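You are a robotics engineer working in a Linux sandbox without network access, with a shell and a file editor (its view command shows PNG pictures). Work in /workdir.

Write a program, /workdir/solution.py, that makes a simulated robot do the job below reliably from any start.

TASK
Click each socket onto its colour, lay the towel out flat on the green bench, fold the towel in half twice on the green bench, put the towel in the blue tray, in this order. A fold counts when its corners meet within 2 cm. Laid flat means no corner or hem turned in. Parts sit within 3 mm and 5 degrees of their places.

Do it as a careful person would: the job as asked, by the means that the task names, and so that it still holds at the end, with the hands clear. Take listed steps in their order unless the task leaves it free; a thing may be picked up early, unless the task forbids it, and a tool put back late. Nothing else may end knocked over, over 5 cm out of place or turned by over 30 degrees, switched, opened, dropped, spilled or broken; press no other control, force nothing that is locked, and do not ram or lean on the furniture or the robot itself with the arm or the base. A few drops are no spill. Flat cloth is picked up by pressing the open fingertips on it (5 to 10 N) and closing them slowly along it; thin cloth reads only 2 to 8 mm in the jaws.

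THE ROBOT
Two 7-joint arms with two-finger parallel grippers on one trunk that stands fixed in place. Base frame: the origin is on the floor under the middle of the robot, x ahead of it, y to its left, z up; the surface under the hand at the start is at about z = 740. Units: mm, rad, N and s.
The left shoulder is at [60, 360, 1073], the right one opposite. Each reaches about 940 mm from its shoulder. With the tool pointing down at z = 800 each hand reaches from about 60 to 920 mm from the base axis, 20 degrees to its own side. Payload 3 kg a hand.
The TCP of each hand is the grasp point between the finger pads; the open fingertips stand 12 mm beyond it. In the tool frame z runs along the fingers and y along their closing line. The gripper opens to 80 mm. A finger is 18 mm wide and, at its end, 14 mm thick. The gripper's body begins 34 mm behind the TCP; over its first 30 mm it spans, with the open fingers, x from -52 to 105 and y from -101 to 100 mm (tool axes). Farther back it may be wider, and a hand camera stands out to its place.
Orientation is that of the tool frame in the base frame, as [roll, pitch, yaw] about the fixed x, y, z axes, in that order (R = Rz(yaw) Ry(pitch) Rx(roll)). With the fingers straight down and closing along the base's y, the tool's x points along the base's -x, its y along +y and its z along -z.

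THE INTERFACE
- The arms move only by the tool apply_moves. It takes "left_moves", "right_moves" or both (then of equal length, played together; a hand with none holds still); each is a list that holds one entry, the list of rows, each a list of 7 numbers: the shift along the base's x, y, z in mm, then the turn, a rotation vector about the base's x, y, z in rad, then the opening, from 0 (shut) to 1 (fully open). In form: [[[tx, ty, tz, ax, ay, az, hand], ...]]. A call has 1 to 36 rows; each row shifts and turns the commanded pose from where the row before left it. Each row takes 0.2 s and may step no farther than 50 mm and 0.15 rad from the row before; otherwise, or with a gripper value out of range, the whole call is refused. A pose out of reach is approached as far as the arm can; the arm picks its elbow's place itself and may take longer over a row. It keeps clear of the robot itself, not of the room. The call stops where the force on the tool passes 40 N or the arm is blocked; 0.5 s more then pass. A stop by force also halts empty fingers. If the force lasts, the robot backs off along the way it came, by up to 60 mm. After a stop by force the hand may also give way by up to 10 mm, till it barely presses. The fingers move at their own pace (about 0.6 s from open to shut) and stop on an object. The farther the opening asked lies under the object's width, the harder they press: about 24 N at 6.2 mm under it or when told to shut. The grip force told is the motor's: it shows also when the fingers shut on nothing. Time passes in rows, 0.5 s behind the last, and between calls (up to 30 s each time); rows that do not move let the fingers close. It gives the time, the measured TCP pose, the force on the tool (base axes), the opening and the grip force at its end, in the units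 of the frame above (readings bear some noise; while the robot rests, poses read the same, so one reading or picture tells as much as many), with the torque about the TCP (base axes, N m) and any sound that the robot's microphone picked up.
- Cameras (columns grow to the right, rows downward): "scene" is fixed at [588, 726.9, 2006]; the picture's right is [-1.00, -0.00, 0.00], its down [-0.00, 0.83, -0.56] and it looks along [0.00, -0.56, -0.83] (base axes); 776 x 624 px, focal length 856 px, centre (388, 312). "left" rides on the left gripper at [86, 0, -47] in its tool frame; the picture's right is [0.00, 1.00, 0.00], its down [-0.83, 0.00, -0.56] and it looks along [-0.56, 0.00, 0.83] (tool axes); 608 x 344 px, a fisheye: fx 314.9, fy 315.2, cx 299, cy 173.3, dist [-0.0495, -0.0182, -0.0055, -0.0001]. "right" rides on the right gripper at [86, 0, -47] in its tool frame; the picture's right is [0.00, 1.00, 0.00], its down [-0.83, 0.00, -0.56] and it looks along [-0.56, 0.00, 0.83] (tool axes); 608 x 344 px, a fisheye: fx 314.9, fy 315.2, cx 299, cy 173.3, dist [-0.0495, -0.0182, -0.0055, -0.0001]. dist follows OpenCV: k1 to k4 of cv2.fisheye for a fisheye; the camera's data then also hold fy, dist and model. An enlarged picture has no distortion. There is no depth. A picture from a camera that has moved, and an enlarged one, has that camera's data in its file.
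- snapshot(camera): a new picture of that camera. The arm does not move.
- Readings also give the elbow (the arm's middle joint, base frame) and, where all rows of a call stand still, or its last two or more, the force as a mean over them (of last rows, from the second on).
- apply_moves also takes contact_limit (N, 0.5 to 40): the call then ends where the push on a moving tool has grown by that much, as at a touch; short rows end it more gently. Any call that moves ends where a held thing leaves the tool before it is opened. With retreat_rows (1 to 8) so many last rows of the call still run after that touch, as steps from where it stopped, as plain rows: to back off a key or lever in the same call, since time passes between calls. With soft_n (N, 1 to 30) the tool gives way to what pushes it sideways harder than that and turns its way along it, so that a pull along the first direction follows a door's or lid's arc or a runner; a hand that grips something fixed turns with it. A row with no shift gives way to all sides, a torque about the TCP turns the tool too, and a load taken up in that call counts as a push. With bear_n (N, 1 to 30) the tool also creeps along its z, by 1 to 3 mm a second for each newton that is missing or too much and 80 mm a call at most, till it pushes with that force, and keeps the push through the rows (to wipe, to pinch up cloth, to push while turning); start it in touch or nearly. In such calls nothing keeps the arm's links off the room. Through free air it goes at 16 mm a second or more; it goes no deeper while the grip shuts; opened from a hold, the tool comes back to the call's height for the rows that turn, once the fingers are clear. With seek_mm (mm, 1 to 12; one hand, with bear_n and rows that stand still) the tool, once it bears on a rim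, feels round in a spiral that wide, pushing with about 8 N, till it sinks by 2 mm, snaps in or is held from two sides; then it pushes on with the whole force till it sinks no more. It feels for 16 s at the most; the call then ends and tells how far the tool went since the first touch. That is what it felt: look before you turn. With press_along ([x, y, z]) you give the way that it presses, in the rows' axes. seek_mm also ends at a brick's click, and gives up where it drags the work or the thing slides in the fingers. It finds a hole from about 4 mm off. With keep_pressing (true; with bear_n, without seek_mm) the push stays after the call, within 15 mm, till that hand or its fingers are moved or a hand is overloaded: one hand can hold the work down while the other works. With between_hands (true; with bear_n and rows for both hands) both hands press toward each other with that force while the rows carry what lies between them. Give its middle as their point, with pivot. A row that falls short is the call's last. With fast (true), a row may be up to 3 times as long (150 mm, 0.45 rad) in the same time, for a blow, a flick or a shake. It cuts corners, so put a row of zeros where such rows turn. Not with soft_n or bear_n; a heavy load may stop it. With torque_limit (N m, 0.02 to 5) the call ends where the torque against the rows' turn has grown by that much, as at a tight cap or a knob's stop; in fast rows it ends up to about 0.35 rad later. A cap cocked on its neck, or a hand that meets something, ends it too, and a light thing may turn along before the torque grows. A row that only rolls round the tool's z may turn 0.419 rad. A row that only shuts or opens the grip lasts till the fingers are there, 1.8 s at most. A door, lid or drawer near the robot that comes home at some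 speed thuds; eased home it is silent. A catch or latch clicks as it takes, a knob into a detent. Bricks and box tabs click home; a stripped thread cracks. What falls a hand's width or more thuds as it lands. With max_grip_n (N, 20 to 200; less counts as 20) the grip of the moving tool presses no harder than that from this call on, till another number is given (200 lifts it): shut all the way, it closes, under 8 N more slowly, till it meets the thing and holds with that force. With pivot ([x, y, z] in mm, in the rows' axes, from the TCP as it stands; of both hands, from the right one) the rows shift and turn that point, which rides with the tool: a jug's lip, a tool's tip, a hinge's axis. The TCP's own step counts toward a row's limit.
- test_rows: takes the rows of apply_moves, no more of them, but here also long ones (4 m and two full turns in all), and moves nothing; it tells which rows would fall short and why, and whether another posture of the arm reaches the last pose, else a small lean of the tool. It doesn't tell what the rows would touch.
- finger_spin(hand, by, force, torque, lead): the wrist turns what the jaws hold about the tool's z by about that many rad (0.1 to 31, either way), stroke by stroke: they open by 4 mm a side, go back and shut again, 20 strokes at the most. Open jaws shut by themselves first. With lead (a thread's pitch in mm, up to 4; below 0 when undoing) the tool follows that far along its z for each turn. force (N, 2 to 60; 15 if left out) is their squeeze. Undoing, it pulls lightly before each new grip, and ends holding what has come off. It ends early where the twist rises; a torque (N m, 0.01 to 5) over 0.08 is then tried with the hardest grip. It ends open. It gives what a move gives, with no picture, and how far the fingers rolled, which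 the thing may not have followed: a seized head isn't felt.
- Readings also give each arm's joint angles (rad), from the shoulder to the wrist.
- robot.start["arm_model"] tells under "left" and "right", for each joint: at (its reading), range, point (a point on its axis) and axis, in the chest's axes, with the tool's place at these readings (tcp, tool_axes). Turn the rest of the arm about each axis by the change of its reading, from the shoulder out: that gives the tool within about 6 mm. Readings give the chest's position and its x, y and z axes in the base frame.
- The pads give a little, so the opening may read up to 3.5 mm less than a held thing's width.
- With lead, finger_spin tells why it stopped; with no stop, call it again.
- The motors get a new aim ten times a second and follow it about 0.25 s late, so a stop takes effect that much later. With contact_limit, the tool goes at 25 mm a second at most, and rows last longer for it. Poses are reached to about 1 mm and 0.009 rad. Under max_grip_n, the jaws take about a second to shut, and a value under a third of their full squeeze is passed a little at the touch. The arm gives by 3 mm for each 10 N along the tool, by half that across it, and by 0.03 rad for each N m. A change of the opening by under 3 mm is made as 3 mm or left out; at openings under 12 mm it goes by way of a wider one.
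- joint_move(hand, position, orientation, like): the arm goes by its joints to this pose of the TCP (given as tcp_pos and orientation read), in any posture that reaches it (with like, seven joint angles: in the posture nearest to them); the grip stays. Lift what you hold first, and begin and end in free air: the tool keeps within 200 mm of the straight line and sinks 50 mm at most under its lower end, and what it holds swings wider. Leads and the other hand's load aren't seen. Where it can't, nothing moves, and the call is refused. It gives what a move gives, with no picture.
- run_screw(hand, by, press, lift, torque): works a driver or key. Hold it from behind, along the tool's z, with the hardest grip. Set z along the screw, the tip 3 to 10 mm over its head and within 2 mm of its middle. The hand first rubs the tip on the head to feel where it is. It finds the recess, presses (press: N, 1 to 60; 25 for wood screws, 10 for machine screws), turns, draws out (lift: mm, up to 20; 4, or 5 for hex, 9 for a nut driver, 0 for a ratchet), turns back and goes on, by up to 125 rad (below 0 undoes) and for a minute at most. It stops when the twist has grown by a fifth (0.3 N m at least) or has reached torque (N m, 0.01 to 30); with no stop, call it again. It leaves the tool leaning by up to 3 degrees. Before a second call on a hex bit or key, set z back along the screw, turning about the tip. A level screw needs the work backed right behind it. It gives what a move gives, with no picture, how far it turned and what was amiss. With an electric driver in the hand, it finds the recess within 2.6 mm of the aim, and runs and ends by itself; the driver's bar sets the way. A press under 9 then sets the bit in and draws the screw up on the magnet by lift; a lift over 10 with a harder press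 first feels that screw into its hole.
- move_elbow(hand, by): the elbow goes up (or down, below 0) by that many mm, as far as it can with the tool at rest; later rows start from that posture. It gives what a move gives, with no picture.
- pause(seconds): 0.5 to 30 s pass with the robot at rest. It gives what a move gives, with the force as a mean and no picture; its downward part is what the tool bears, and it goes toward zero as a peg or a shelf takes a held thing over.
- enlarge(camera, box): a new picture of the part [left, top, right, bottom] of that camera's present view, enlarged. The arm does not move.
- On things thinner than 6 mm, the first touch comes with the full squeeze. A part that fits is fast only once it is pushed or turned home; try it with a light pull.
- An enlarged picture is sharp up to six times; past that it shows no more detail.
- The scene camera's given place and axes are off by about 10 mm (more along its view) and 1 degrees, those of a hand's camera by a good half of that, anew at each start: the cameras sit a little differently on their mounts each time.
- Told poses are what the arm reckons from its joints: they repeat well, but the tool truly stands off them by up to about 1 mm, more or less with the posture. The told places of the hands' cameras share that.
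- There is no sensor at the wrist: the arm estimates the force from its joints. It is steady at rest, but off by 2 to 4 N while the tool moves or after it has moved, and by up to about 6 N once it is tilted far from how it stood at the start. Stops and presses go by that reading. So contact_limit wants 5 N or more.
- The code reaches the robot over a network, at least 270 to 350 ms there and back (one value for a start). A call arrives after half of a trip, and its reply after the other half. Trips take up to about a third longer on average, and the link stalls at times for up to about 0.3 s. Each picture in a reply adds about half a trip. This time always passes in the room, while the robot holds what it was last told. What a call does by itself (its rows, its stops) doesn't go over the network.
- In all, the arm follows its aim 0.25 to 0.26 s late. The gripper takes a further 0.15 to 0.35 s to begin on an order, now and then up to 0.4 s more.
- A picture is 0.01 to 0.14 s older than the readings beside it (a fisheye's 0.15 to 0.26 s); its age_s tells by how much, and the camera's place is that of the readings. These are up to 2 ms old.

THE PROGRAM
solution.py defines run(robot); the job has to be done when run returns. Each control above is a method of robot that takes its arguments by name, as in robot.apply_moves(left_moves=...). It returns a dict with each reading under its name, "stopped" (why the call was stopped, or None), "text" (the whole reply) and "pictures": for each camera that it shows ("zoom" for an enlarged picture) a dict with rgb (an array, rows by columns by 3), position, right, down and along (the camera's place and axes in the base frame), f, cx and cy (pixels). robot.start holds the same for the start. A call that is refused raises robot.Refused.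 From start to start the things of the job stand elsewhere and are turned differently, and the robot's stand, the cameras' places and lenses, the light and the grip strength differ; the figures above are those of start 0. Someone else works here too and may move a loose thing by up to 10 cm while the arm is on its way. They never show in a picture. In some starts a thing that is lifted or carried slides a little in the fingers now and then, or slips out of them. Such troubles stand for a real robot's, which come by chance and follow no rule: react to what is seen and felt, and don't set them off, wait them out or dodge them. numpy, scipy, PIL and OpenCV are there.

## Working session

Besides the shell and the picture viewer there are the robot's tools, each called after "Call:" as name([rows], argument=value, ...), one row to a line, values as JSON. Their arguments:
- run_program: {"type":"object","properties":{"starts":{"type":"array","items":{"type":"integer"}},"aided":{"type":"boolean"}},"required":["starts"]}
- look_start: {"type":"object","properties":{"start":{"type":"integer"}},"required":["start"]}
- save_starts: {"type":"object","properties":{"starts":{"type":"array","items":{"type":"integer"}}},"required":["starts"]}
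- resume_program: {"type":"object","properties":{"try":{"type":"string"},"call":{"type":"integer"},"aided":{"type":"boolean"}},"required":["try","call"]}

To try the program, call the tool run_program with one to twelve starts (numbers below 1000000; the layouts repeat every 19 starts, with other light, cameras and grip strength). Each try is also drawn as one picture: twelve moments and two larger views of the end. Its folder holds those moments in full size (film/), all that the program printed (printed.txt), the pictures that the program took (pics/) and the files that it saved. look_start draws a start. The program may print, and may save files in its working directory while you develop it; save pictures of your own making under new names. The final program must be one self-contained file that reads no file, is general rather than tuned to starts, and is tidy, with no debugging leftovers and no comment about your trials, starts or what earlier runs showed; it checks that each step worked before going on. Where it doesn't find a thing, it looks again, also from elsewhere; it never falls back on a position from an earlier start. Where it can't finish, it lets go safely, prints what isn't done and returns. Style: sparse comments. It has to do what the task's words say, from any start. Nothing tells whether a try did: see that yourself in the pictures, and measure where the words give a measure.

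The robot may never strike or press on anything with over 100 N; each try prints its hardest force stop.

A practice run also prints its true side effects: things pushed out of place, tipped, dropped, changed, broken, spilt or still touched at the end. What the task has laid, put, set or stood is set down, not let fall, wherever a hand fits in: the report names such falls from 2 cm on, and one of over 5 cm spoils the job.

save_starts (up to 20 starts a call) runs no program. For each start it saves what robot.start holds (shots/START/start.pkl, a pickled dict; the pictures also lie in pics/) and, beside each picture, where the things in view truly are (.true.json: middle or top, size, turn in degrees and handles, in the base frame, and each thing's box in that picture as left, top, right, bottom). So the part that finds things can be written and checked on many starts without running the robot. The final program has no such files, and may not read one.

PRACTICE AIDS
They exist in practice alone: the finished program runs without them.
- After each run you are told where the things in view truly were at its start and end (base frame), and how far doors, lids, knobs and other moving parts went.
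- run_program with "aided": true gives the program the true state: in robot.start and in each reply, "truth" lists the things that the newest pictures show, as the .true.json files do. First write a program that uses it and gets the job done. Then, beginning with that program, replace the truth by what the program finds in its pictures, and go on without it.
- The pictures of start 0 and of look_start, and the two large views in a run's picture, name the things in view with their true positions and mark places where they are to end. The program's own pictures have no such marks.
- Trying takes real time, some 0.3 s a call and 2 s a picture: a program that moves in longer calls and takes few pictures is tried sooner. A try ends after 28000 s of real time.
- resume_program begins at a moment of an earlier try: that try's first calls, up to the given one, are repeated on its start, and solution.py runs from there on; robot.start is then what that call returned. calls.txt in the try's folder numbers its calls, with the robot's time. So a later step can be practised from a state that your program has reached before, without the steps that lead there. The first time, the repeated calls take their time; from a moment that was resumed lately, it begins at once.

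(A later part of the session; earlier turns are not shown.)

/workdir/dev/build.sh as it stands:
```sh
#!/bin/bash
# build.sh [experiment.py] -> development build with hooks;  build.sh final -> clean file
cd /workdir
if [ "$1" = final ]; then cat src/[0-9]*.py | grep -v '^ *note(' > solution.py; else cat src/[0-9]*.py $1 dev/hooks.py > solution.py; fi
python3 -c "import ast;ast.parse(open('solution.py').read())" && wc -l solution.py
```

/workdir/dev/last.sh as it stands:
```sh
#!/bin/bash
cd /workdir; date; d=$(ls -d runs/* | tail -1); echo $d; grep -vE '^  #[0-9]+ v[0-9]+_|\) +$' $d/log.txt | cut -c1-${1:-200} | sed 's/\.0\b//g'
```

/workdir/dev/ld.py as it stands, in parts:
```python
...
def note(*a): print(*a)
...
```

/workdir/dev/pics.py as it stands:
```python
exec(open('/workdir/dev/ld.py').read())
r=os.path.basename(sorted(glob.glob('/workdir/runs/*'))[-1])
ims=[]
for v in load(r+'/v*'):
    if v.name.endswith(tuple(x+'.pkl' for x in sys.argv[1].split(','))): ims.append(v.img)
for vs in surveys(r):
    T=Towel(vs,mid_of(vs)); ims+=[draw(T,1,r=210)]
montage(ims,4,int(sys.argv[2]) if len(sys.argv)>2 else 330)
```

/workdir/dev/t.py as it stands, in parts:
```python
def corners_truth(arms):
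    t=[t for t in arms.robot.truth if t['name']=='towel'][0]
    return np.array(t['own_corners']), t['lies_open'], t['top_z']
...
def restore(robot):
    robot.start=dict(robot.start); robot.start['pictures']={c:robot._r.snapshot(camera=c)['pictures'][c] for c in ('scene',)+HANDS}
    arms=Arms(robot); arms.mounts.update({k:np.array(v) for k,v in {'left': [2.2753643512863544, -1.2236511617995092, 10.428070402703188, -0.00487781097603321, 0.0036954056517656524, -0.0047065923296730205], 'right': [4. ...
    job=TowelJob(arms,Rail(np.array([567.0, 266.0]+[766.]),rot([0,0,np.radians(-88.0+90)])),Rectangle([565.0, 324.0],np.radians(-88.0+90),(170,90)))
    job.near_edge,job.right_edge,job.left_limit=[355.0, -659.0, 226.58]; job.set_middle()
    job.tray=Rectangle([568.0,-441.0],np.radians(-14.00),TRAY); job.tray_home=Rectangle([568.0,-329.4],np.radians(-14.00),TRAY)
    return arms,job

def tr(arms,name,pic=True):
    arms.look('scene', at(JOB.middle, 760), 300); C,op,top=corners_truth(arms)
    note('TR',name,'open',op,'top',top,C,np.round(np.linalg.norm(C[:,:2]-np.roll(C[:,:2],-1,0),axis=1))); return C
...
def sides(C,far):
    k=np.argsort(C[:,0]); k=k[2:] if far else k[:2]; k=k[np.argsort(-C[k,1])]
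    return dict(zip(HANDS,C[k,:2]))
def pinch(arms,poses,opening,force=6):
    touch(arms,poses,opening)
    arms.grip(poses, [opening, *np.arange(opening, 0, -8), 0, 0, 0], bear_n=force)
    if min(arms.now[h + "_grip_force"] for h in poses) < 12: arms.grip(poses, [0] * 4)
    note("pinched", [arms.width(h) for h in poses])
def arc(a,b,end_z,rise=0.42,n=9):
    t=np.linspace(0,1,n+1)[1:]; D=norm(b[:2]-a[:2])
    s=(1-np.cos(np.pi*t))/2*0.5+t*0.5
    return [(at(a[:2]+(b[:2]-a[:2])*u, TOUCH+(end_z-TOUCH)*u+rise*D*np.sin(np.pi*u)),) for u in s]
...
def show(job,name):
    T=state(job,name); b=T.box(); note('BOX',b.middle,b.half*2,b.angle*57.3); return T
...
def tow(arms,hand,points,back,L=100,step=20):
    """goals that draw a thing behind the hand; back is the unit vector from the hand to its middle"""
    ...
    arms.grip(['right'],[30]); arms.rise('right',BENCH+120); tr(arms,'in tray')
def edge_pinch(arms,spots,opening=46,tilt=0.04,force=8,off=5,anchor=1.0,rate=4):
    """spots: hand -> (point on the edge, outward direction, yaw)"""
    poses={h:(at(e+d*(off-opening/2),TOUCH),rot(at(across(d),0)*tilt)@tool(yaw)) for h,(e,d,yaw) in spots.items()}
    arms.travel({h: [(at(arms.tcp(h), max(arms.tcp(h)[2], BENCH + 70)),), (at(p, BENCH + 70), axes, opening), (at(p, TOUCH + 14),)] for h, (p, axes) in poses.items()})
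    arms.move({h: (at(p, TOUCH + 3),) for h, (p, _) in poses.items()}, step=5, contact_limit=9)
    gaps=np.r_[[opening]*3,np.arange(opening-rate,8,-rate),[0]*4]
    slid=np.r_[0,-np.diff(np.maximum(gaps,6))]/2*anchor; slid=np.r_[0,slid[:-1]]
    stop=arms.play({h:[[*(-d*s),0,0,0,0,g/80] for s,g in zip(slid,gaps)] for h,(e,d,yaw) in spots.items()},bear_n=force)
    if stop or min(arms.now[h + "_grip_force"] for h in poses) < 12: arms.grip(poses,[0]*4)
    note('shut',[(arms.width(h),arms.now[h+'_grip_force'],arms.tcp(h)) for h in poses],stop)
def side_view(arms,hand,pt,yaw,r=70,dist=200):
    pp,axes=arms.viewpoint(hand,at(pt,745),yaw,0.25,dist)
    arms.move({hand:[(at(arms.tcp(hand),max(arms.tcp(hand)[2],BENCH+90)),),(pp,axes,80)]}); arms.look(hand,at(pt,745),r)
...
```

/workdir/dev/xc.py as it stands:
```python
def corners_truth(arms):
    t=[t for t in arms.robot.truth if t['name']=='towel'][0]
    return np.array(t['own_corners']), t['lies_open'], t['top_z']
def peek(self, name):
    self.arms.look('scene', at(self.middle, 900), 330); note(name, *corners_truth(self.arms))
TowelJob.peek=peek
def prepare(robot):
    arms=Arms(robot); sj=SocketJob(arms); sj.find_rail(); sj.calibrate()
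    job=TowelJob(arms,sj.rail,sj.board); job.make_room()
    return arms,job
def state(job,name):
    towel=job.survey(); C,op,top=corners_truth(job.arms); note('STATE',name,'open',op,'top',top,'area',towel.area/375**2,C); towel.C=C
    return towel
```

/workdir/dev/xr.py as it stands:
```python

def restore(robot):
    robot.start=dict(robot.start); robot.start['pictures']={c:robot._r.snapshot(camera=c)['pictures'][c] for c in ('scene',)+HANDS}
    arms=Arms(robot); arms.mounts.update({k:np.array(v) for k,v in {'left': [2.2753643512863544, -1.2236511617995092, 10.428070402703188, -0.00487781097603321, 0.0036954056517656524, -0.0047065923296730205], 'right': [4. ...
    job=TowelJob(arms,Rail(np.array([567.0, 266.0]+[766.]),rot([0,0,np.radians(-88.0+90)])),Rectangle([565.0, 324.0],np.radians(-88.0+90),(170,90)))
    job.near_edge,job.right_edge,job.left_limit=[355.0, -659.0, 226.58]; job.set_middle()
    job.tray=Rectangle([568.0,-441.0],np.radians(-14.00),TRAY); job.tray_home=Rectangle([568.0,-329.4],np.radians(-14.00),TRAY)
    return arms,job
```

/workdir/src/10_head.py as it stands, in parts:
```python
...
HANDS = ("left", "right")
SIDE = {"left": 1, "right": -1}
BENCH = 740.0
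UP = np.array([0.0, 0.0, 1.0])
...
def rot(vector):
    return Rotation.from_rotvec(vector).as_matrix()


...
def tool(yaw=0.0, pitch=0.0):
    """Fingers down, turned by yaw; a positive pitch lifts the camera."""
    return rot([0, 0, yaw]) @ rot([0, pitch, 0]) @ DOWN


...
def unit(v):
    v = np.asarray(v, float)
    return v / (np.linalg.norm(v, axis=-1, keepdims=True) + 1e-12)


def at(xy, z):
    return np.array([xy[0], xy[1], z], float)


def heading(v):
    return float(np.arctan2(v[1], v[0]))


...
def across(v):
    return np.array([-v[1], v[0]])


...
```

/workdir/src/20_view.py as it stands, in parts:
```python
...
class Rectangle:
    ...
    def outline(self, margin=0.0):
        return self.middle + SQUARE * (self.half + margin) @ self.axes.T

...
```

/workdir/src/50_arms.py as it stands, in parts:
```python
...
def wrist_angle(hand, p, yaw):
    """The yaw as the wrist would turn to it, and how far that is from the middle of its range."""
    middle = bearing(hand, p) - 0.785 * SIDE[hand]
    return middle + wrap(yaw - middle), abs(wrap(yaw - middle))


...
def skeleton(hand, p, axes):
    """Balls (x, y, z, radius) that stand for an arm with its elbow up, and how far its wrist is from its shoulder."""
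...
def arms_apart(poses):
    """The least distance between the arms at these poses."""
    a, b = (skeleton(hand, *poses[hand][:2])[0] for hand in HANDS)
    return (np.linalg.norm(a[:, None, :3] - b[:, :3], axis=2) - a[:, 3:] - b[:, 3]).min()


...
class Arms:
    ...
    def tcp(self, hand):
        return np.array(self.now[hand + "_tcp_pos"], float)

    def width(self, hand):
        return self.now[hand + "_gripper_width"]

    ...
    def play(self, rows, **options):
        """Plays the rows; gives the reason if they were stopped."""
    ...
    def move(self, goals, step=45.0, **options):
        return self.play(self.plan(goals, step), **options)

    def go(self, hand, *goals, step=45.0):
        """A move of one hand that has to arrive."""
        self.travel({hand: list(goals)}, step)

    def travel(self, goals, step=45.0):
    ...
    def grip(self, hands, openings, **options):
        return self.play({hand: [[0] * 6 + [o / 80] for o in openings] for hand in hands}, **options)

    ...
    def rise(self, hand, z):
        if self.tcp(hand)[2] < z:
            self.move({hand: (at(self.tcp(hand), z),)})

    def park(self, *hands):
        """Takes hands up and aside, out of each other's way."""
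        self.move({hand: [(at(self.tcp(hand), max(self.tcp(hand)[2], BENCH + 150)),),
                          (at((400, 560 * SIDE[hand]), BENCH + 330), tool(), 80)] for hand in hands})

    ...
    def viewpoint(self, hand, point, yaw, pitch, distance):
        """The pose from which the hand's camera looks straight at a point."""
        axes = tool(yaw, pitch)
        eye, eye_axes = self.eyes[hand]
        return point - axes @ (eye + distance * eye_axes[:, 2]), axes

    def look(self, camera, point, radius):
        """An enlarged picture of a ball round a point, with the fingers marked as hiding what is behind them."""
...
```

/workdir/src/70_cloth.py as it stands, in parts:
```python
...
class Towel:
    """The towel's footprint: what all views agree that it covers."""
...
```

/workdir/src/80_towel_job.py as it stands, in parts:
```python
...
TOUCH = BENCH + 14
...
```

```bash
cd /workdir && dev/last.sh 220 | tail -22 && python3 dev/pics.py tr,fold2y,side_view,tow_in,run 300
```

```text
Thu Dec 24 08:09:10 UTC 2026
runs/027_start13
TR start open 0.51 top 756.00 [[446,-218,741],[450,-217,754],[437,148,744],[436,154,741]] [4,365,6,372]
shut ((2.80 15.50 [522,-177.5,754.5])) None
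TR pinched2 open 0.47 top 759.00 [[453,-201,741],[458,-208,749],[438,152,744],[437,157,741]] [9,361,5,358]
TR mid open 0.40 top 879.00 [[446,-207,741],[449,-37,866],[438,153,744],[437,158,741]] [170,190,5,365]
TR arrived open 0.37 top 775.00 [[392,-104,741],[443,94,766],[432,172,743],[431,176,741]] [204,79,4,283]
TR open open 0.37 top 773.00 [[391,-104,743],[448,136,765],[433,172,743],[431,176,741]] [247,39,4,283]
TR fold2 open 0.37 top 774.00 [[391,-104,742],[449,146,758],[433,172,744],[431,176,741]] [257,31,4,283]
[507.1,22.9] [116.5,157.8] 0.02
shut ((0.00 22.60 [510.3,-94.3,754])) None
TR spine open 0.38 top 772.00 [[392,-116,744],[450,143,757],[432,170,744],[430,174,741]] [265,32,4,292]
0.00
TR in tray open 0.38 top 772.00 [[391,-116,744],[450,143,757],[432,170,744],[430,174,741]] [266,32,4,293]
real time 83.85
```

View /workdir/dev/v.png

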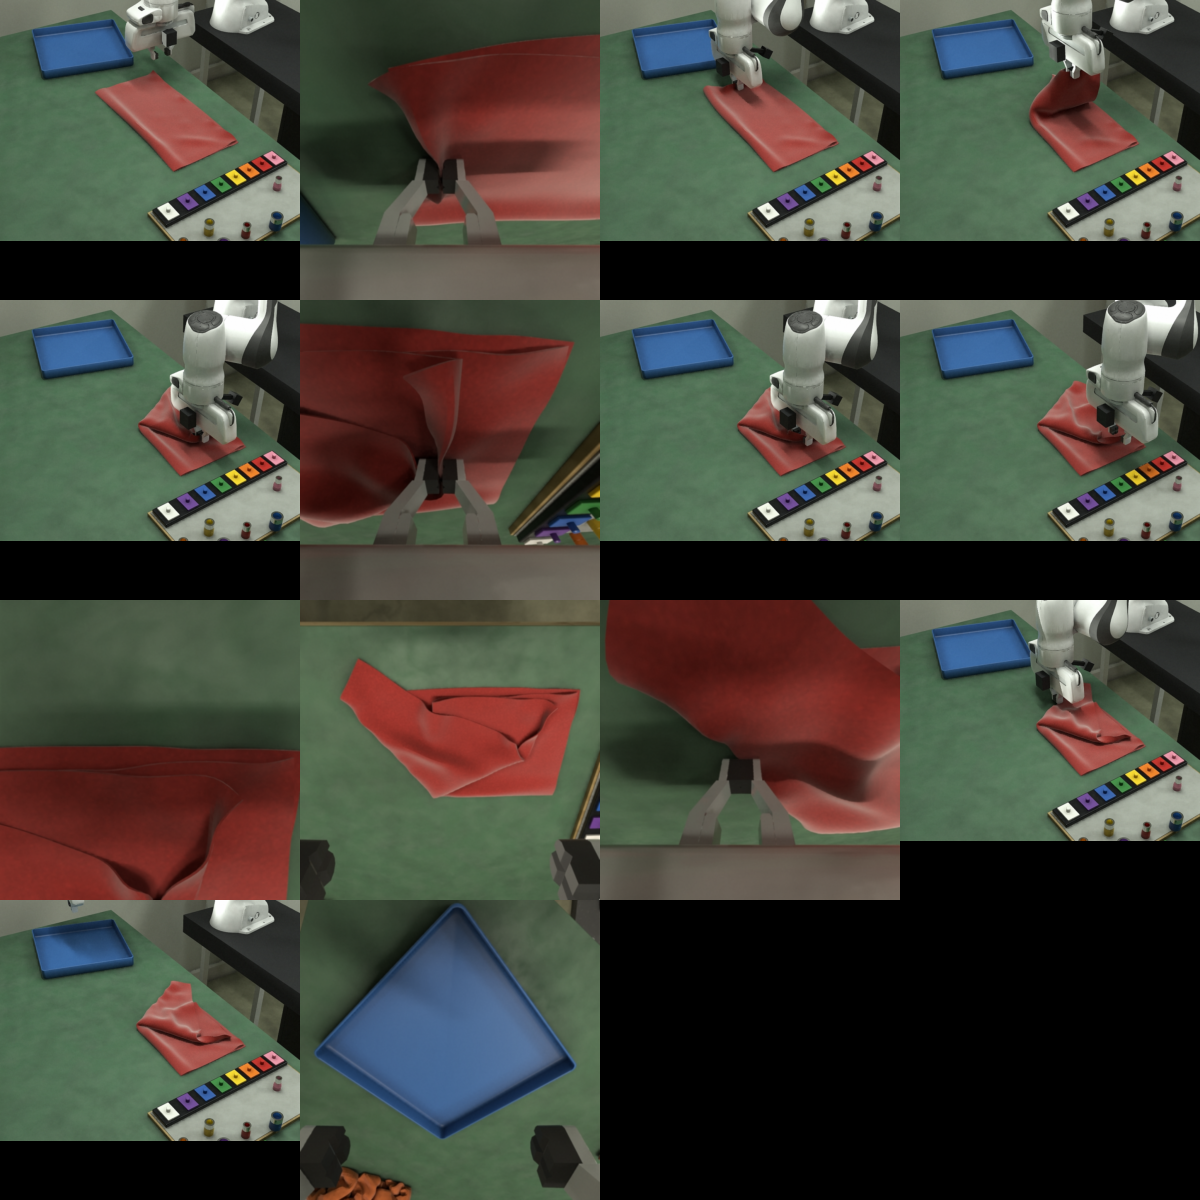

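```bash
cd /workdir && grep -A1 "bear_n': 25" runs/026_start13/log.txt | cut -c1-200; cat > dev/x10.py <<'EOF'
def trial(arms,e,d,yaw,opening=46,tilt=0.04,force=8,off=5,anchor=1.0,rate=4,tilt2=None):
    h='right'; p=at(e+d*(off-opening/2),TOUCH); n=at(across(d),0); axes=rot(n*tilt)@tool(yaw)
    arms.travel({h: [(at(arms.tcp(h), max(arms.tcp(h)[2], BENCH + 60)),), (at(p, BENCH + 60), axes, opening), (at(p, TOUCH + 12),)]})
    arms.move({h: (at(p, TOUCH + 3),)}, step=5, contact_limit=9)
    arms.grip([h],[opening]*3,bear_n=force); z0=arms.tcp(h)[2]; m=np.array(arms.now['right_moment'])@n
    gaps=np.r_[np.arange(opening-rate,8,-rate),[0]*4]
    slid=-np.diff(np.maximum(np.r_[opening,gaps],6))/2; slid=np.r_[0,slid[:-1]]
    turn=slid/slid.sum()*((tilt2 or tilt)-tilt)
    stop=arms.play({h:[[*(-d*s*anchor),0,*(n*t),g/80] for s,t,g in zip(slid,turn,gaps)]},bear_n=force)
    if stop or arms.now[h + "_grip_force"] < 12: arms.grip([h],[0]*4)
    w=arms.width(h); q=arms.tcp(h)
    arms.move({h:(at(q,TOUCH+32)+at(-d*10,0),)},step=15); arms.look(h,arms.tcp(h),60)
    note('TRIAL',dict(o=opening,t=tilt,f=force,a=anchor,t2=tilt2),'z',z0,q[2],'m',m,'w',w,arms.width(h),stop)
    arms.move({h:(at(q,TOUCH+6),)},step=15); arms.grip([h],[30]); arms.move({h:(at(q+at(d*50,0),TOUCH+6),)},step=12); arms.rise(h,BENCH+60)
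def long_edge(arms,u):
    arms.look('scene', at(JOB.middle, 760), 300); C=corners_truth(arms)[0]; a,b=C[0,:2],C[3,:2]; d=across(unit(b-a)); note(C)
    return a+(b-a)*u,d,heading(d)-1.571
def run(robot):
    global JOB
    arms,job=restore(robot); JOB=job
    arms.park('left')
    for u,kw in ((0.5,dict(force=20)),(0.2,dict(force=20,anchor=0)),(0.8,dict(force=8,anchor=0)),(0.35,dict(force=20,tilt=0.03,tilt2=0.12)),(0.65,dict(force=28,tilt=0.025))):
        trial(arms,*long_edge(arms,u),**kw)
    tr(arms,'end')
EOF
cat dev/xc.py dev/xr.py dev/xp.py dev/x10.py > dev/t.py; dev/build.sh dev/t.py
```

```text
  #4 t=457 15 {'bear_n': 25} (l [433.5,76.6,755.9] (-3 2 25) 0.00 26)  
  #5 t=458 2  (l [432.2,78.0,800.3] (-1 0 -1) 0.00 25)  
1601 solution.py
```

Call:
resume_program(try="021_start13", call=183, aided=true)

```text
start 13: the program ran to its end; ended at 488 s after 63 calls; force stops 2, the hardest at 40 N; side effects: towel tray was pushed out of place; picture: runs/028_start13/film.png
truly, at the start (base frame, mm): socket rail middle [567.0, 266.0, 763.0], turned -88.0 degrees; banded socket middle [473.0, 328.0, 768.0], turned -43.0 degrees; banded socket middle [581.0, 314.0, 768.0], turned -178.0 degrees; banded socket middle [732.0, 360.0, 768.0], turned -90.0 degrees; banded socket middle [666.0, 349.0, 768.0], turned 136.0 degrees; banded socket middle [592.0, 442.0, 750.0], turned -162.0 degrees; banded socket middle [548.0, 406.0, 768.0], turned 83.0 degrees; banded socket middle [673.0, 403.0, 768.0], turned -176.0 degrees; banded socket middle [487.0, 453.0, 754.0], turned -169.0 degrees; towel middle [610.0, -14.0, 761.0], its own corners [[638.0, -51.0, 741.0], [716.0, 42.0, 744.0], [564.0, 52.0, 741.0], [540.0, -132.0, 741.0]],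 26% lying open; green bench top [770.0, -10.0, 740.0], turned -90.0 degrees; towel tray top [568.0, -329.0, 744.0], turned -104.0 degrees; blue tray middle [568.0, -329.0, 755.0], turned -104.0 degrees; socket board middle [565.0, 324.0, 746.0], turned -88.0 degrees
truly, at the end (base frame, mm): socket rail middle [567.0, 266.0, 763.0], turned -88.0 degrees; banded socket middle [473.0, 328.0, 768.0], turned -43.0 degrees; banded socket middle [611.0, 392.0, 768.0], turned -177.0 degrees; banded socket middle [732.0, 360.0, 768.0], turned -90.0 degrees; banded socket middle [666.0, 349.0, 768.0], turned 136.0 degrees; banded socket middle [592.0, 442.0, 750.0], turned -162.0 degrees; banded socket middle [548.0, 406.0, 768.0], turned 83.0 degrees; banded socket middle [673.0, 403.0, 768.0], turned -176.0 degrees; banded socket middle [487.0, 453.0, 754.0], turned -169.0 degrees; towel middle [436.0, -1.0, 743.0], its own corners [[366.0, -188.0, 741.0], [365.0, -187.0, 757.0], [334.0, 171.0, 739.0], [341.0, 171.0, 728.0]], 50% lying open; green bench top [770.0, -10.0, 740.0], turned -90.0 degrees; towel tray top [567.0, -441.0, 744.0], turned -104.0 degrees; socket board middle [565.0, 324.0, 746.0], turned -88.0 degrees
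```

```bash
cd /workdir && dev/last.sh 220 | tail -22 && python3 dev/pics.py tr,trial 350
```

```text
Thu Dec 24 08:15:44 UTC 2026
runs/028_start13
[[446,-218,741],[450,-217,754],[437,148,744],[436,154,741]]
TRIAL {'o': 46, 't': 0.04, 'f': 20, 'a': 1, 't2': None} z 754.50 754.10 m -0.30 w 2.90 2.80 None
[[428,-192,741],[436,-192,758],[437,142,743],[436,143,741]]
TRIAL {'o': 46, 't': 0.04, 'f': 20, 'a': 0, 't2': None} z 753.60 754.20 m -0.43 w 2.50 2.30 None
[[415,-194,741],[418,-183,749],[439,150,743],[438,151,741]]
TRIAL {'o': 46, 't': 0.04, 'f': 8, 'a': 0, 't2': None} z 753.80 754.30 m 0.06 w 3.20 3.20 None
[[403,-190,741],[402,-184,758],[392,153,742],[393,151,741]]
  #40 t=454 13 {'bear_n': 20} (r [421.1,-67.6,754] (0 0 4) 25.30 0) stopped in row 5 (right hand): the force on the tool passed its limit at 40 N (the readings are from after the stop); the commanded pose is now the me
TRIAL {'o': 46, 't': 0.03, 'f': 20, 'a': 1, 't2': 0.12} z 753.40 754.60 m 0.12 w 3.40 3.40 stopped in row 5 (right hand): the force on the tool passed its limit at 40 N (the readings are from after the stop); the comma
[[371,-180,741],[372,-179,756],[396,168,741],[396,166,741]]
  #52 t=474 13 {'bear_n': 28} (r [408.2,46.6,753.5] (0 1 3) 31.50 0) stopped in row 4 (right hand): the force on the tool passed its limit at 40 N (the readings are from after the stop); the commanded pose is now the me 
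TRIAL {'o': 46, 't': 0.025, 'f': 28, 'a': 1, 't2': None} z 753.10 754.00 m 0.22 w 6.70 6.50 stopped in row 4 (right hand): the force on the tool passed its limit at 40 N (the readings are from after the stop); the comm
TR end open 0.50 top 758.00 [[366,-188,741],[365,-187,757],[334,171,739],[341,171,728]] [1,359,7,360]
real time 259.03
```

View /workdir/dev/v.png

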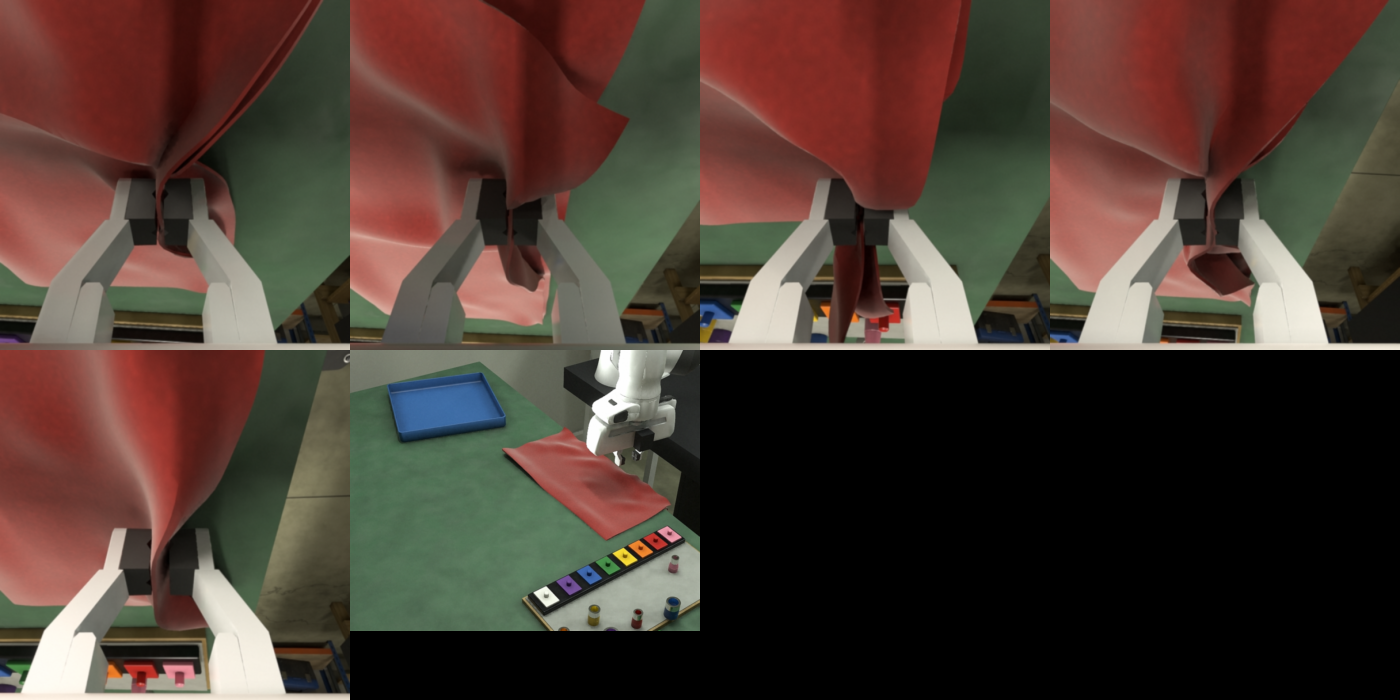

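```bash
cd /workdir && python3 - <<'EOF'
import re
s=open('dev/xp.py').read()
s=s.replace("rot(at(across(d),0)*tilt)@tool(yaw)) for h,(e,d,yaw) in spots.items()}","rot(at(across(d),0)*tilt)@tool(yaw,-lean)) for h,(e,d,yaw) in spots.items()}").replace("anchor=1.0,rate=4):\n    \"\"\"spots","anchor=1.0,rate=4,lean=0):\n    \"\"\"spots")
s+='''
def fold2x(arms,C,width,insets=(35,12),opening=46,tilt=0.04,force=12,extra=6,end_z=12,lean=0.1):
    k=np.argsort(C[:,0]); N=C[k[:2],:2].mean(0); F=C[k[2:],:2].mean(0); d=unit(F-N); n=-across(d)
    off={'left':n*insets[0],'right':n*(width-insets[1])}; Fo=C[k[2:],:2][(C[k[2:],:2]@d).argmax()]; F=F+d*((Fo-F)@d)
    edge_pinch(arms,{h:(F+off[h],d,heading(d)-1.571*SIDE[h]) for h in HANDS},opening,tilt,force,lean=lean); C=tr(arms,'pinched2')
    hem=opening-5; N=C[k[:2],:2].mean(0)
    path={h:arc(arms.tcp(h),N+off[h]+d*(hem+extra),TOUCH+end_z) for h in HANDS}
    arms.move({h:p[:2] for h,p in path.items()}); arms.look('left',arms.tcp('left'),70)
    arms.move({h:p[2:] for h,p in path.items()}); tr(arms,'arrived')
    arms.grip(HANDS,[30]); tr(arms,'open'); arms.look('left',arms.tcp('left'),70)
    arms.move({h:(arms.tcp(h)+at(-d*(hem+25),-end_z+8),) for h in HANDS},step=10)
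    arms.move({h:(at(arms.tcp(h),BENCH+70),) for h in HANDS},step=25); return tr(arms,'fold2'),d,n
def packet(arms,mid):
    p,axes=arms.viewpoint('right',at(mid,BENCH),0.6,0,400); arms.go('right',(at(arms.tcp('right'),BENCH+120),),(p,axes,80))
    T=Towel([arms.look('right',at(mid,BENCH),200)],mid); box=T.box(); note('box',box.middle,box.half,box.angle); return T
def corner_tow(arms,job,T,opening=40,tilt=0.04,lift=70,off=2):
    box=T.box(); c=max(box.outline(),key=lambda q:q[0]-q[1]); d=unit(c-box.middle); c=T.outline[(T.outline@d).argmax()]
    edge_pinch(arms,{'right':(c,d,heading(d)+1.571)},opening,tilt,10,off=off); arms.look('right',arms.tcp('right'),90); tr(arms,'spine')
    tray=job.tray; e=max(unit(tray.outline()-tray.middle),key=lambda a:a@unit(tray.middle-c)); p=arms.tcp('right'); note('diag',e)
    G=tow(arms,'right',[p+12*UP,at(tray.middle-e*300,TOUCH+25),at(tray.middle-e*220,TOUCH+lift),at(tray.middle-e*60,TOUCH+lift),at(tray.middle+e*60,TOUCH+45),at(tray.middle+e*115,TOUCH+16)],-d,L=115)
    n=len(G)
    for part in (G[:n//2],G[n//2:3*n//4],G[3*n//4:]): arms.move({'right':part}); tr(arms,'tow')
    arms.grip(['right'],[24]); arms.rise('right',BENCH+120); tr(arms,'in tray')
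    p,axes=arms.viewpoint('right',at(job.tray.middle,BENCH),0.6,0,330); arms.go('right',(p,axes,80)); arms.look('right',at(job.tray.middle,BENCH),190)
'''
open('dev/xp.py','w').write(s)
EOF
cat > dev/x9.py <<'EOF'
def run(robot):
    global JOB
    arms,job=restore(robot); JOB=job
    C=tr(arms,'start')
    C,d,n=fold2x(arms,C,184)
    side_view(arms,'left',C[:,:2].mean(0),-0.8); arms.park('left')
    corner_tow(arms,job,packet(arms,C[:,:2].mean(0)+n*95+d*95))
EOF
cat dev/xc.py dev/xr.py dev/xp.py dev/x9.py > dev/t.py; dev/build.sh dev/t.py
```

```text
1608 solution.py
```

Call:
resume_program(try="021_start13", call=195, aided=true)

```text
start 13: the program ran to its end; ended at 461 s after 39 calls; force stops 0; side effects: towel tray was pushed out of place; picture: runs/029_start13/film.png
truly, at the start (base frame, mm): socket rail middle [567.0, 266.0, 763.0], turned -88.0 degrees; banded socket middle [473.0, 328.0, 768.0], turned -43.0 degrees; banded socket middle [581.0, 314.0, 768.0], turned -178.0 degrees; banded socket middle [732.0, 360.0, 768.0], turned -90.0 degrees; banded socket middle [666.0, 349.0, 768.0], turned 136.0 degrees; banded socket middle [592.0, 442.0, 750.0], turned -162.0 degrees; banded socket middle [548.0, 406.0, 768.0], turned 83.0 degrees; banded socket middle [673.0, 403.0, 768.0], turned -176.0 degrees; banded socket middle [487.0, 453.0, 754.0], turned -169.0 degrees; towel middle [610.0, -14.0, 761.0], its own corners [[638.0, -51.0, 741.0], [716.0, 42.0, 744.0], [564.0, 52.0, 741.0], [540.0, -132.0, 741.0]], 26% lying open; green bench top [770.0, -10.0, 740.0], turned -90.0 degrees; towel tray top [568.0, -329.0, 744.0], turned -104.0 degrees; blue tray middle [568.0, -329.0, 755.0], turned -104.0 degrees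; socket board middle [565.0, 324.0, 746.0], turned -88.0 degrees
truly, at the end (base frame, mm): socket rail middle [567.0, 266.0, 763.0], turned -88.0 degrees; banded socket middle [473.0, 328.0, 768.0], turned -43.0 degrees; banded socket middle [611.0, 392.0, 768.0], turned -177.0 degrees; banded socket middle [732.0, 360.0, 768.0], turned -90.0 degrees; banded socket middle [666.0, 349.0, 768.0], turned 136.0 degrees; banded socket middle [592.0, 442.0, 750.0], turned -162.0 degrees; banded socket middle [548.0, 406.0, 768.0], turned 83.0 degrees; banded socket middle [673.0, 403.0, 768.0], turned -176.0 degrees; banded socket middle [487.0, 453.0, 754.0], turned -169.0 degrees; towel middle [558.0, -464.0, 749.0], its own corners [[478.0, -352.0, 745.0], [481.0, -360.0, 758.0], [480.0, -373.0, 754.0], [509.0, -390.0, 772.0]], 27% lying open; green bench top [770.0, -10.0, 740.0], turned -90.0 degrees; towel tray top [567.0, -441.0, 744.0], turned -104.0 degrees; blue tray middle [567.0, -441.0, 755.0], turned -104.0 degrees; socket board middle [565.0, 324.0, 746.0], turned -88.0 degrees
```

```bash
cd /workdir && dev/last.sh 220 | tail -22 && python3 dev/pics.py tr,fold2x,side_view,corner_tow,packet 290
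```

```text
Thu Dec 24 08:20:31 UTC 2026
runs/029_start13
TR start open 0.52 top 756.00 [[400,87,741],[402,84,754],[770,100,743],[775,102,741]] [4,368,5,375]
shut ((14.40 31.60 [740.8,62.1,754.4]) (2.60 33.30 [746.7,-70.3,754.2])) None
TR pinched2 open 0.48 top 763.00 [[407,89,741],[409,85,754],[747,95,763],[745,87,743]] [4,338,8,338]
TR arrived open 0.27 top 774.00 [[407,91,741],[408,88,754],[465,85,768],[466,71,749]] [3,57,14,62]
TR open open 0.27 top 779.00 [[407,91,741],[409,88,753],[453,83,779],[473,70,759]] [4,44,24,69]
TR fold2 open 0.26 top 769.00 [[407,96,741],[409,94,751],[411,89,750],[434,69,767]] [3,5,30,38]
box [501.6,5.9] [100.7,102.2] 1.53
shut ((7.20 19.60 [568.9,-69,757.8])) None
TR spine open 0.25 top 770.00 [[417,94,741],[419,91,752],[420,85,750],[442,66,767]] [4,6,29,38]
diag [0.52,-0.86]
TR tow open 0.24 top 823.00 [[400,-70,741],[400,-74,753],[398,-81,750],[411,-108,767]] [4,7,30,40]
TR tow open 0.24 top 820.00 [[438,-233,741],[435,-239,754],[435,-249,748],[443,-265,781]] [7,10,18,32]
TR tow open 0.27 top 774.00 [[478,-352,745],[481,-360,758],[480,-373,754],[509,-390,772]] [9,13,34,49]
TR in tray open 0.27 top 774.00 [[478,-352,745],[481,-360,758],[480,-373,754],[509,-390,772]] [9,13,34,49]
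real time 142.87
```

View /workdir/dev/v.png

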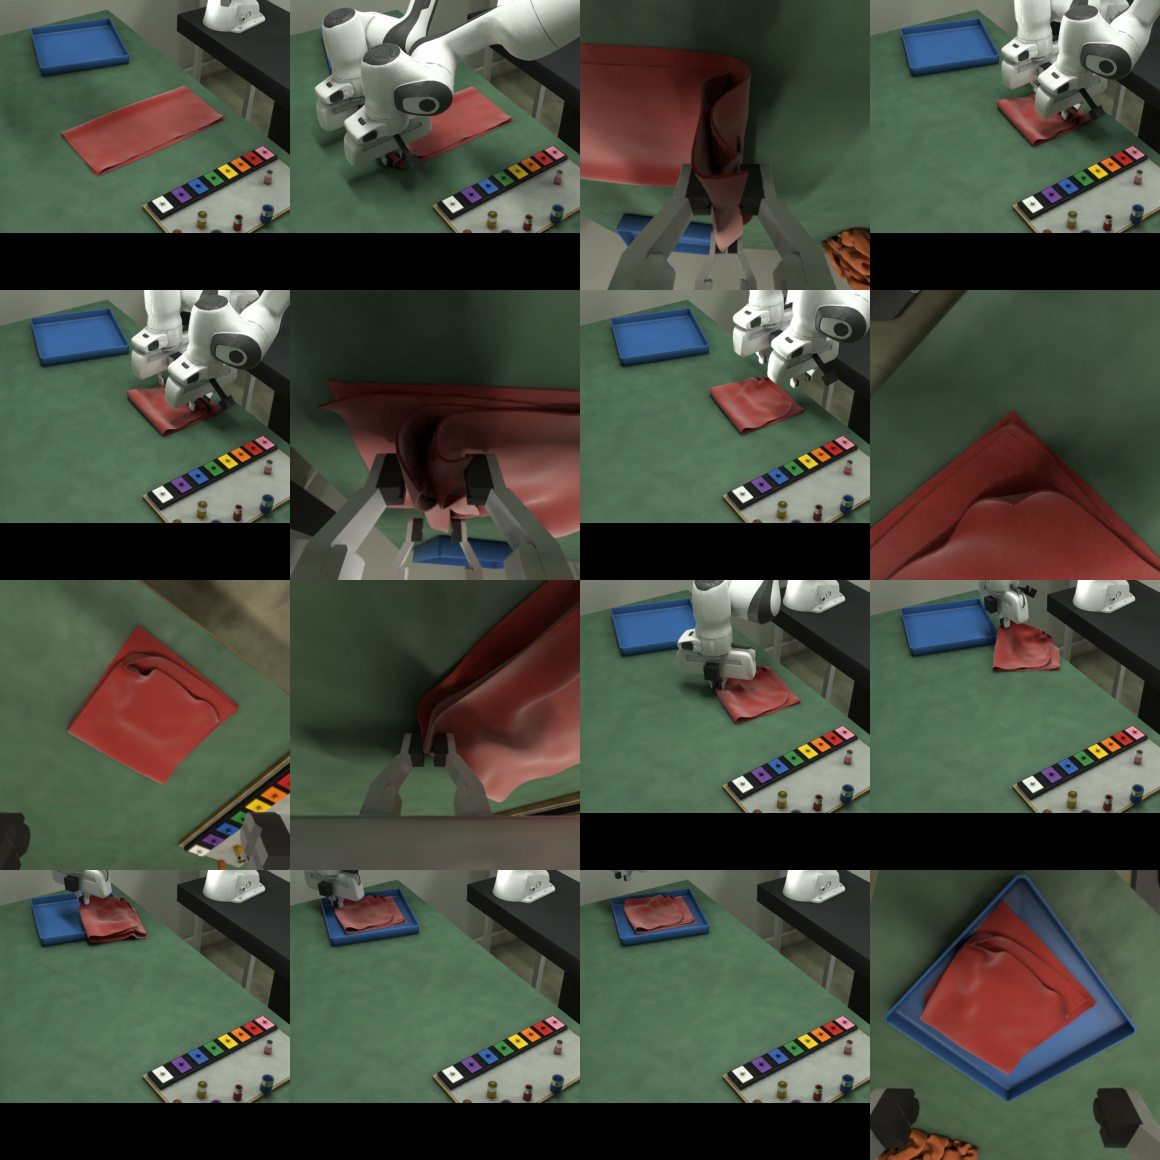

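```bash
cd /workdir && cat >> dev/xp.py <<'EOF'
def lay_path(start,d,L,end_z,run=30,p=1.7,n=10):
    a=np.linspace(0,np.pi/2,n+1)[1:]
    return [(at(start+d*(L+run)*np.sin(t)**(2/p), end_z+(TOUCH+L+2-end_z)*max(np.cos(t),0)**(2/p)),) for t in a]
def mid_fold(arms,spots,d,L,begin,opening=40,leans=None,force=7,end_z=10,stretch=2):
    """spots: hand -> (xy, yaw); d: way of the lay; begin: shift from the pinch to where the lay starts"""
    poses={h:(xy,tool(yaw,-(leans or {}).get(h,0))) for h,(xy,yaw) in spots.items()}
    note('apart',arms_apart({h:(at(p,TOUCH),a) for h,(p,a) in poses.items()}))
    pinch(arms,poses,opening,force); [arms.look(h,arms.tcp(h),50) for h in HANDS]
    mid=sum(xy for xy,_ in spots.values())/2; S={h:xy+unit(xy-mid)*stretch for h,(xy,_) in spots.items()}
    arms.move({h:[(at(S[h],TOUCH+L+20),),(at(S[h]+begin,TOUCH+L+20),),(at(S[h]+begin,TOUCH+L+2),)] for h in HANDS},step=25); tr(arms,'hang'); note([arms.width(h) for h in HANDS])
    arms.move({h:lay_path(S[h]+begin,d,L,TOUCH+end_z) for h in HANDS},step=20); tr(arms,'laid')
    arms.grip(HANDS,[30])
    arms.move({h:[(arms.tcp(h)+at(d*12,12),),(at(arms.tcp(h)[:2]+d*25,BENCH+80),)] for h in HANDS},step=15); return tr(arms,'folded')
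def mid_fold1(arms,C,bias=0,inset=12):
    N=sides(C,False); F=sides(C,True); d=unit(N['left']+N['right']-F['left']-F['right']); n=-across(d)
    spots={h:((N[h]+F[h])/2-n*SIDE[h]*inset+d*bias,heading(-d)-1.571*SIDE[h]) for h in HANDS}
    return mid_fold(arms,spots,d,186-20,-d*70)
def mid_fold2(arms,C,width=186,inset=4,lean=0.12):
    k=np.argsort(C[:,1]); pairs=[C[k[:2]],C[k[2:]]]; R,L=[p[:,:2].mean(0) for p in pairs]; d=unit(R-L); n=across(d)
    outer=np.mean([(p[:,:2]@n).max() for p in pairs]); m=(R+L)/2; m=m+n*(outer-m@n)
    spots={'right':(m-n*inset,heading(n)+np.pi),'left':(m-n*(width-14),heading(n))}
    return mid_fold(arms,spots,d,186-20,-d*150,leans={'right':lean,'left':0.03}),d,n
EOF
cat > dev/x9.py <<'EOF'
def run(robot):
    global JOB
    arms,job=restore(robot); JOB=job
    C=tr(arms,'start')
    C=mid_fold1(arms,C,bias=0)
    T=show(job,'one')
    C,d,n=mid_fold2(arms,C,2*T.box().half.min())
    T=show(job,'two')
EOF
cat dev/xc.py dev/xr.py dev/xp.py dev/x9.py > dev/t.py; dev/build.sh dev/t.py
```

```text
1631 solution.py
```

Call:
resume_program(try="017_start13", call=162, aided=true)

```text
start 13: the program ran to its end; ended at 386 s after 25 calls; force stops 0; side effects: towel tray was pushed out of place; picture: runs/030_start13/film.png
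truly, at the start (base frame, mm): socket rail middle [567.0, 266.0, 763.0], turned -88.0 degrees; banded socket middle [473.0, 328.0, 768.0], turned -43.0 degrees; banded socket middle [581.0, 314.0, 768.0], turned -178.0 degrees; banded socket middle [732.0, 360.0, 768.0], turned -90.0 degrees; banded socket middle [666.0, 349.0, 768.0], turned 136.0 degrees; banded socket middle [592.0, 442.0, 750.0], turned -162.0 degrees; banded socket middle [548.0, 406.0, 768.0], turned 83.0 degrees; banded socket middle [673.0, 403.0, 768.0], turned -176.0 degrees; banded socket middle [487.0, 453.0, 754.0], turned -169.0 degrees; towel middle [610.0, -14.0, 761.0], its own corners [[638.0, -51.0, 741.0], [716.0, 42.0, 744.0], [564.0, 52.0, 741.0], [540.0, -132.0, 741.0]], 26% lying open; green bench top [770.0, -10.0, 740.0], turned -90.0 degrees; towel tray top [568.0, -329.0, 744.0], turned -104.0 degrees; blue tray middle [568.0, -329.0, 755.0], turned -104.0 degrees; socket board middle [565.0, 324.0, 746.0], turned -88.0 degrees
truly, at the end (base frame, mm): socket rail middle [567.0, 266.0, 763.0], turned -88.0 degrees; banded socket middle [473.0, 328.0, 768.0], turned -43.0 degrees; banded socket middle [611.0, 392.0, 768.0], turned -177.0 degrees; banded socket middle [732.0, 360.0, 768.0], turned -90.0 degrees; banded socket middle [666.0, 349.0, 768.0], turned 136.0 degrees; banded socket middle [592.0, 442.0, 750.0], turned -162.0 degrees; banded socket middle [548.0, 406.0, 768.0], turned 83.0 degrees; banded socket middle [673.0, 403.0, 768.0], turned -176.0 degrees; banded socket middle [487.0, 453.0, 754.0], turned -169.0 degrees; towel middle [555.0, -37.0, 743.0], its own corners [[633.0, -225.0, 741.0], [640.0, -225.0, 741.0], [648.0, 148.0, 748.0], [639.0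, 148.0, 745.0]], 50% lying open; green bench top [770.0, -10.0, 740.0], turned -90.0 degrees; towel tray top [567.0, -441.0, 744.0], turned -104.0 degrees; socket board middle [565.0, 324.0, 746.0], turned -88.0 degrees; blue tray middle [567.0, -441.0, 755.0], turned -104.0 degrees
TOUCH + 10),)] for h, (p, axes) in poses.items()})
    ~~~~~~~~~~~^^^^^^^^^^^^^^^^^^^^^^^^^^^^^^^^^^^^^^^^^^^^^^^^^^^^^^^^^^^^^^^^^^^^^^^^^^^^^^^^^^^^^^^^^^^^^^^^^^^^^^^^^^^^^^^^^^^^^^^^^^^^^^^^^^^^^^^^^^^^^^^^^^^^^^^^
  File "solution.py", line 669, in travel
    raise Trouble(f"a hand did not get through: {stopped or 'out of reach'}")
<run_path>.Trouble: a hand did not get through: out of reach
```

```bash
cd /workdir && dev/last.sh 220 | tail -22 && python3 dev/pics.py tr,mid_fold 290
```

```text
    try: _run(_Spy(robot))
         ~~~~^^^^^^^^^^^^^
  File "solution.py", line 1589, in run
    C,d,n=mid_fold2(arms,C,2*T.box().half.min())
          ~~~~~~~~~^^^^^^^^^^^^^^^^^^^^^^^^^^^^^
  File "solution.py", line 1582, in mid_fold2
    return mid_fold(arms,spots,d,186-20,-d*150,leans={'right':lean,'left':0.03}),d,n
           ~~~~~~~~^^^^^^^^^^^^^^^^^^^^^^^^^^^^^^^^^^^^^^^^^^^^^^^^^^^^^^^^^^^^^
  File "solution.py", line 1568, in mid_fold
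    pinch(arms,poses,opening,force); [arms.look(h,arms.tcp(h),50) for h in HANDS]
    ~~~~~^^^^^^^^^^^^^^^^^^^^^^^^^^
  File "solution.py", line 1436, in pinch
    touch(arms,poses,opening)
    ~~~~~^^^^^^^^^^^^^^^^^^^^
  File "solution.py", line 1425, in touch
    arms.travel({h: [(at(arms.tcp(h), max(arms.tcp(h)[2], BENCH + 70)),), (at(p, BENCH + 70), axes, opening), (at(p, TOUCH + 10),)] for h, (p, axes) in poses.items()})
    ~~~~~~~~~~~^^^^^^^^^^^^^^^^^^^^^^^^^^^^^^^^^^^^^^^^^^^^^^^^^^^^^^^^^^^^^^^^^^^^^^^^^^^^^^^^^^^^^^^^^^^^^^^^^^^^^^^^^^^^^^^^^^^^^^^^^^^^^^^^^^^^^^^^^^^^^^^^^^^^^^^^
  File "solution.py", line 669, in travel
    raise Trouble(f"a hand did not get through: {stopped or 'out of reach'}")
<run_path>.Trouble: a hand did not get through: out of reach

real time 86.07
```

View /workdir/dev/v.png

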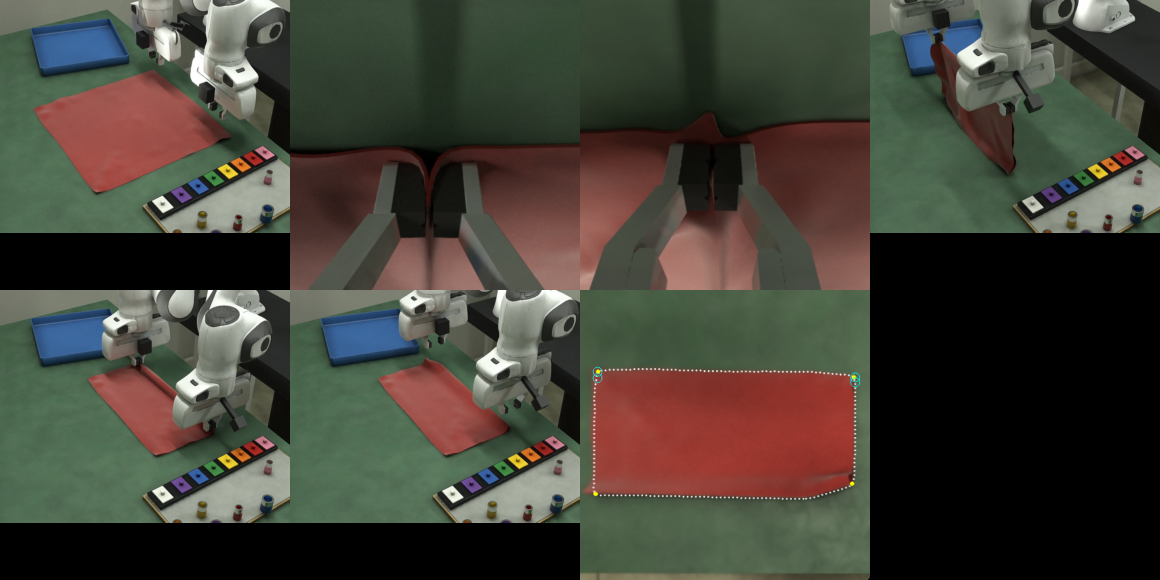

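```bash
cd /workdir && grep -vE '^  #[0-9]+ v[0-9]+_' runs/030_start13/log.txt | sed -n '1,40p' | cut -c1-190 | grep -vE '^ +(File|~|try|C,d|ret|pin|tou|arms|raise)' | sed 's/\.0\b//g'; cat > dev/q.py <<'EOF'
exec(open('/workdir/dev/ld.py').read())
for y in (-230,-130,-35):
  for x in (350,455):
    out=[]
    for far in HANDS:
        near=[h for h in HANDS if h!=far][0]
        for lf,ln in ((0.12,0.03),(0.12,0.12),(0.2,0.2)):
            P={far:(np.array([x+182,y,TOUCH]),tool(np.pi,-lf)),near:(np.array([x+14,y,TOUCH]),tool(0,-ln))}
            out.append(int(arms_apart(P)))
        out.append([int(skeleton(h,*P[h])[1]) for h in HANDS]+[round(wrist_angle(far,P[far][0],np.pi)[1],2)])
    print(x,y,out)
EOF
python3 dev/q.py
```

```text
TR start open 0.99 top 748.00 [[431,-217,741],[801,-214,741],[800,153,748],[431,153,741]] [370,367,369,370]
apart 220.50
  #2 t=343 15  (l [616,139.9,765.3] (1 0 0) 39.50 0) (r [617.1,-204.8,764.2] (0 0 1) 40.40 0)  
  #3 t=345 3 {'contact_limit': 9} (l [615.3,140.7,754.8] (0 0 0) 39.50 0) (r [615.8,-203.2,754.4] (0 0 2) 40.40 0)  
  #4 t=348 9 {'bear_n': 7} (l [615.9,140.2,753.7] (0 -1 7) 2.50 33) (r [616.5,-202.8,754] (-1 0 8) 1.90 33)  
pinched (2.50 1.90)
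  #7 t=353 12  (l [684.9,143.2,920.1] (0 -3 1) 2.50 33) (r [684.6,-203.7,920.6] (1 4 1) 1.90 33)  
TR hang open 0.09 top 923.00 [[684,-217,741],[686,-214,743],[697,153,741],[694,151,748]] [4,367,4,368]
(2.50 1.90)
  #9 t=358 19  (l [490.8,142,767.2] (-1 -2 11) 2.50 33) (r [490.9,-205,764.4] (0 5 4) 1.90 32)  
TR laid open 0.45 top 771.00 [[634,-225,741],[641,-225,741],[648,148,748],[639,147,745]] [7,373,9,372]
  #11 t=361 1  (l [490.6,141.3,768.8] (-2 2 -2) 29.50 0) (r [491.2,-203.7,766.3] (0 0 1) 29.90 0)  
  #12 t=363 5  (l [465.1,143.3,813.6] (-2 0 -2) 29.50 0) (r [464.6,-208.1,816] (1 1 -1) 29.90 0)  
TR folded open 0.50 top 765.00 [[633,-225,741],[640,-225,741],[648,148,748],[639,148,745]] [7,373,9,373]
  #14 t=367 10  (l [718.9,111,1106.1] (-1 0 -1) 80.00 0) (r [457.8,-182.2,1105.5] (0 0 0) 80.00 0)  
  #17 t=371 12  (l [456.1,126.2,1107.3] (-1 0 0) 80.00 0) (r [720.2,-167.3,1105.6] (0 0 2) 80.00 0)  
  #20 t=377 joint_move {'hand': 'left', 'position': [456.1, 126.2, 1107.3], 'orientation': [3.134, 0, 2.243], 'like': [0.5332232338771163, -0.29213930222149914, 0, 2.281, 0, 1.15273195
straightened left [-1.72,0.43,2.35,2.28,-0.33,1.19,-0.1] [0.52,-0.3,0.02,2.3,-0,1.13,-0.36] 1.72
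  #21 t=382 joint_move {'hand': 'right', 'position': [720, -167.6, 1105.5], 'orientation': [3.14, -0.005, -0.784], 'like': [0.2836544671583593, 0.42854971359247107, 0, 1.356, 0, 1.3570
straightened right [2.67,-0.7,-2.03,1.36,-0.63,1.45,-1.75] [0.28,0.43,0.01,1.39,-0.01,1.32,-2.07] 1.34
STATE one open 0.50 top 765.00 area 0.49 [[633,-225,741],[640,-225,741],[648,148,748],[639,148,745]]
BOX [557.9,-36] [379.2,184.7] 88.97
apart -20.86
  #22 t=386 11  (l [469.9,-4.4,866.7] (-1 0 1) 40.00 0) (r [650.1,-53.7,847.2] (0 0 1) 40.00 0)  
Traceback (most recent call last):
350 -230 [20, 34, 58, [702, 245, 1.46], -28, -9, 20, [571, 453, 2.09]]
455 -230 [5, 18, 42, [774, 331, 1.56], -40, -26, -2, [620, 554, 2.13]]
350 -130 [11, 25, 50, [630, 292, 1.55], -18, -1, 27, [484, 486, 1.9]]
455 -130 [-4, 9, 28, [709, 370, 1.65], -31, -17, 5, [540, 581, 1.98]]
350 -35 [1, 15, 42, [569, 354, 1.66], -6, 8, 35, [406, 530, 1.75]]
455 -35 [-13, 0, 21, [654, 423, 1.76], -21, -6, 14, [470, 619, 1.84]]
```

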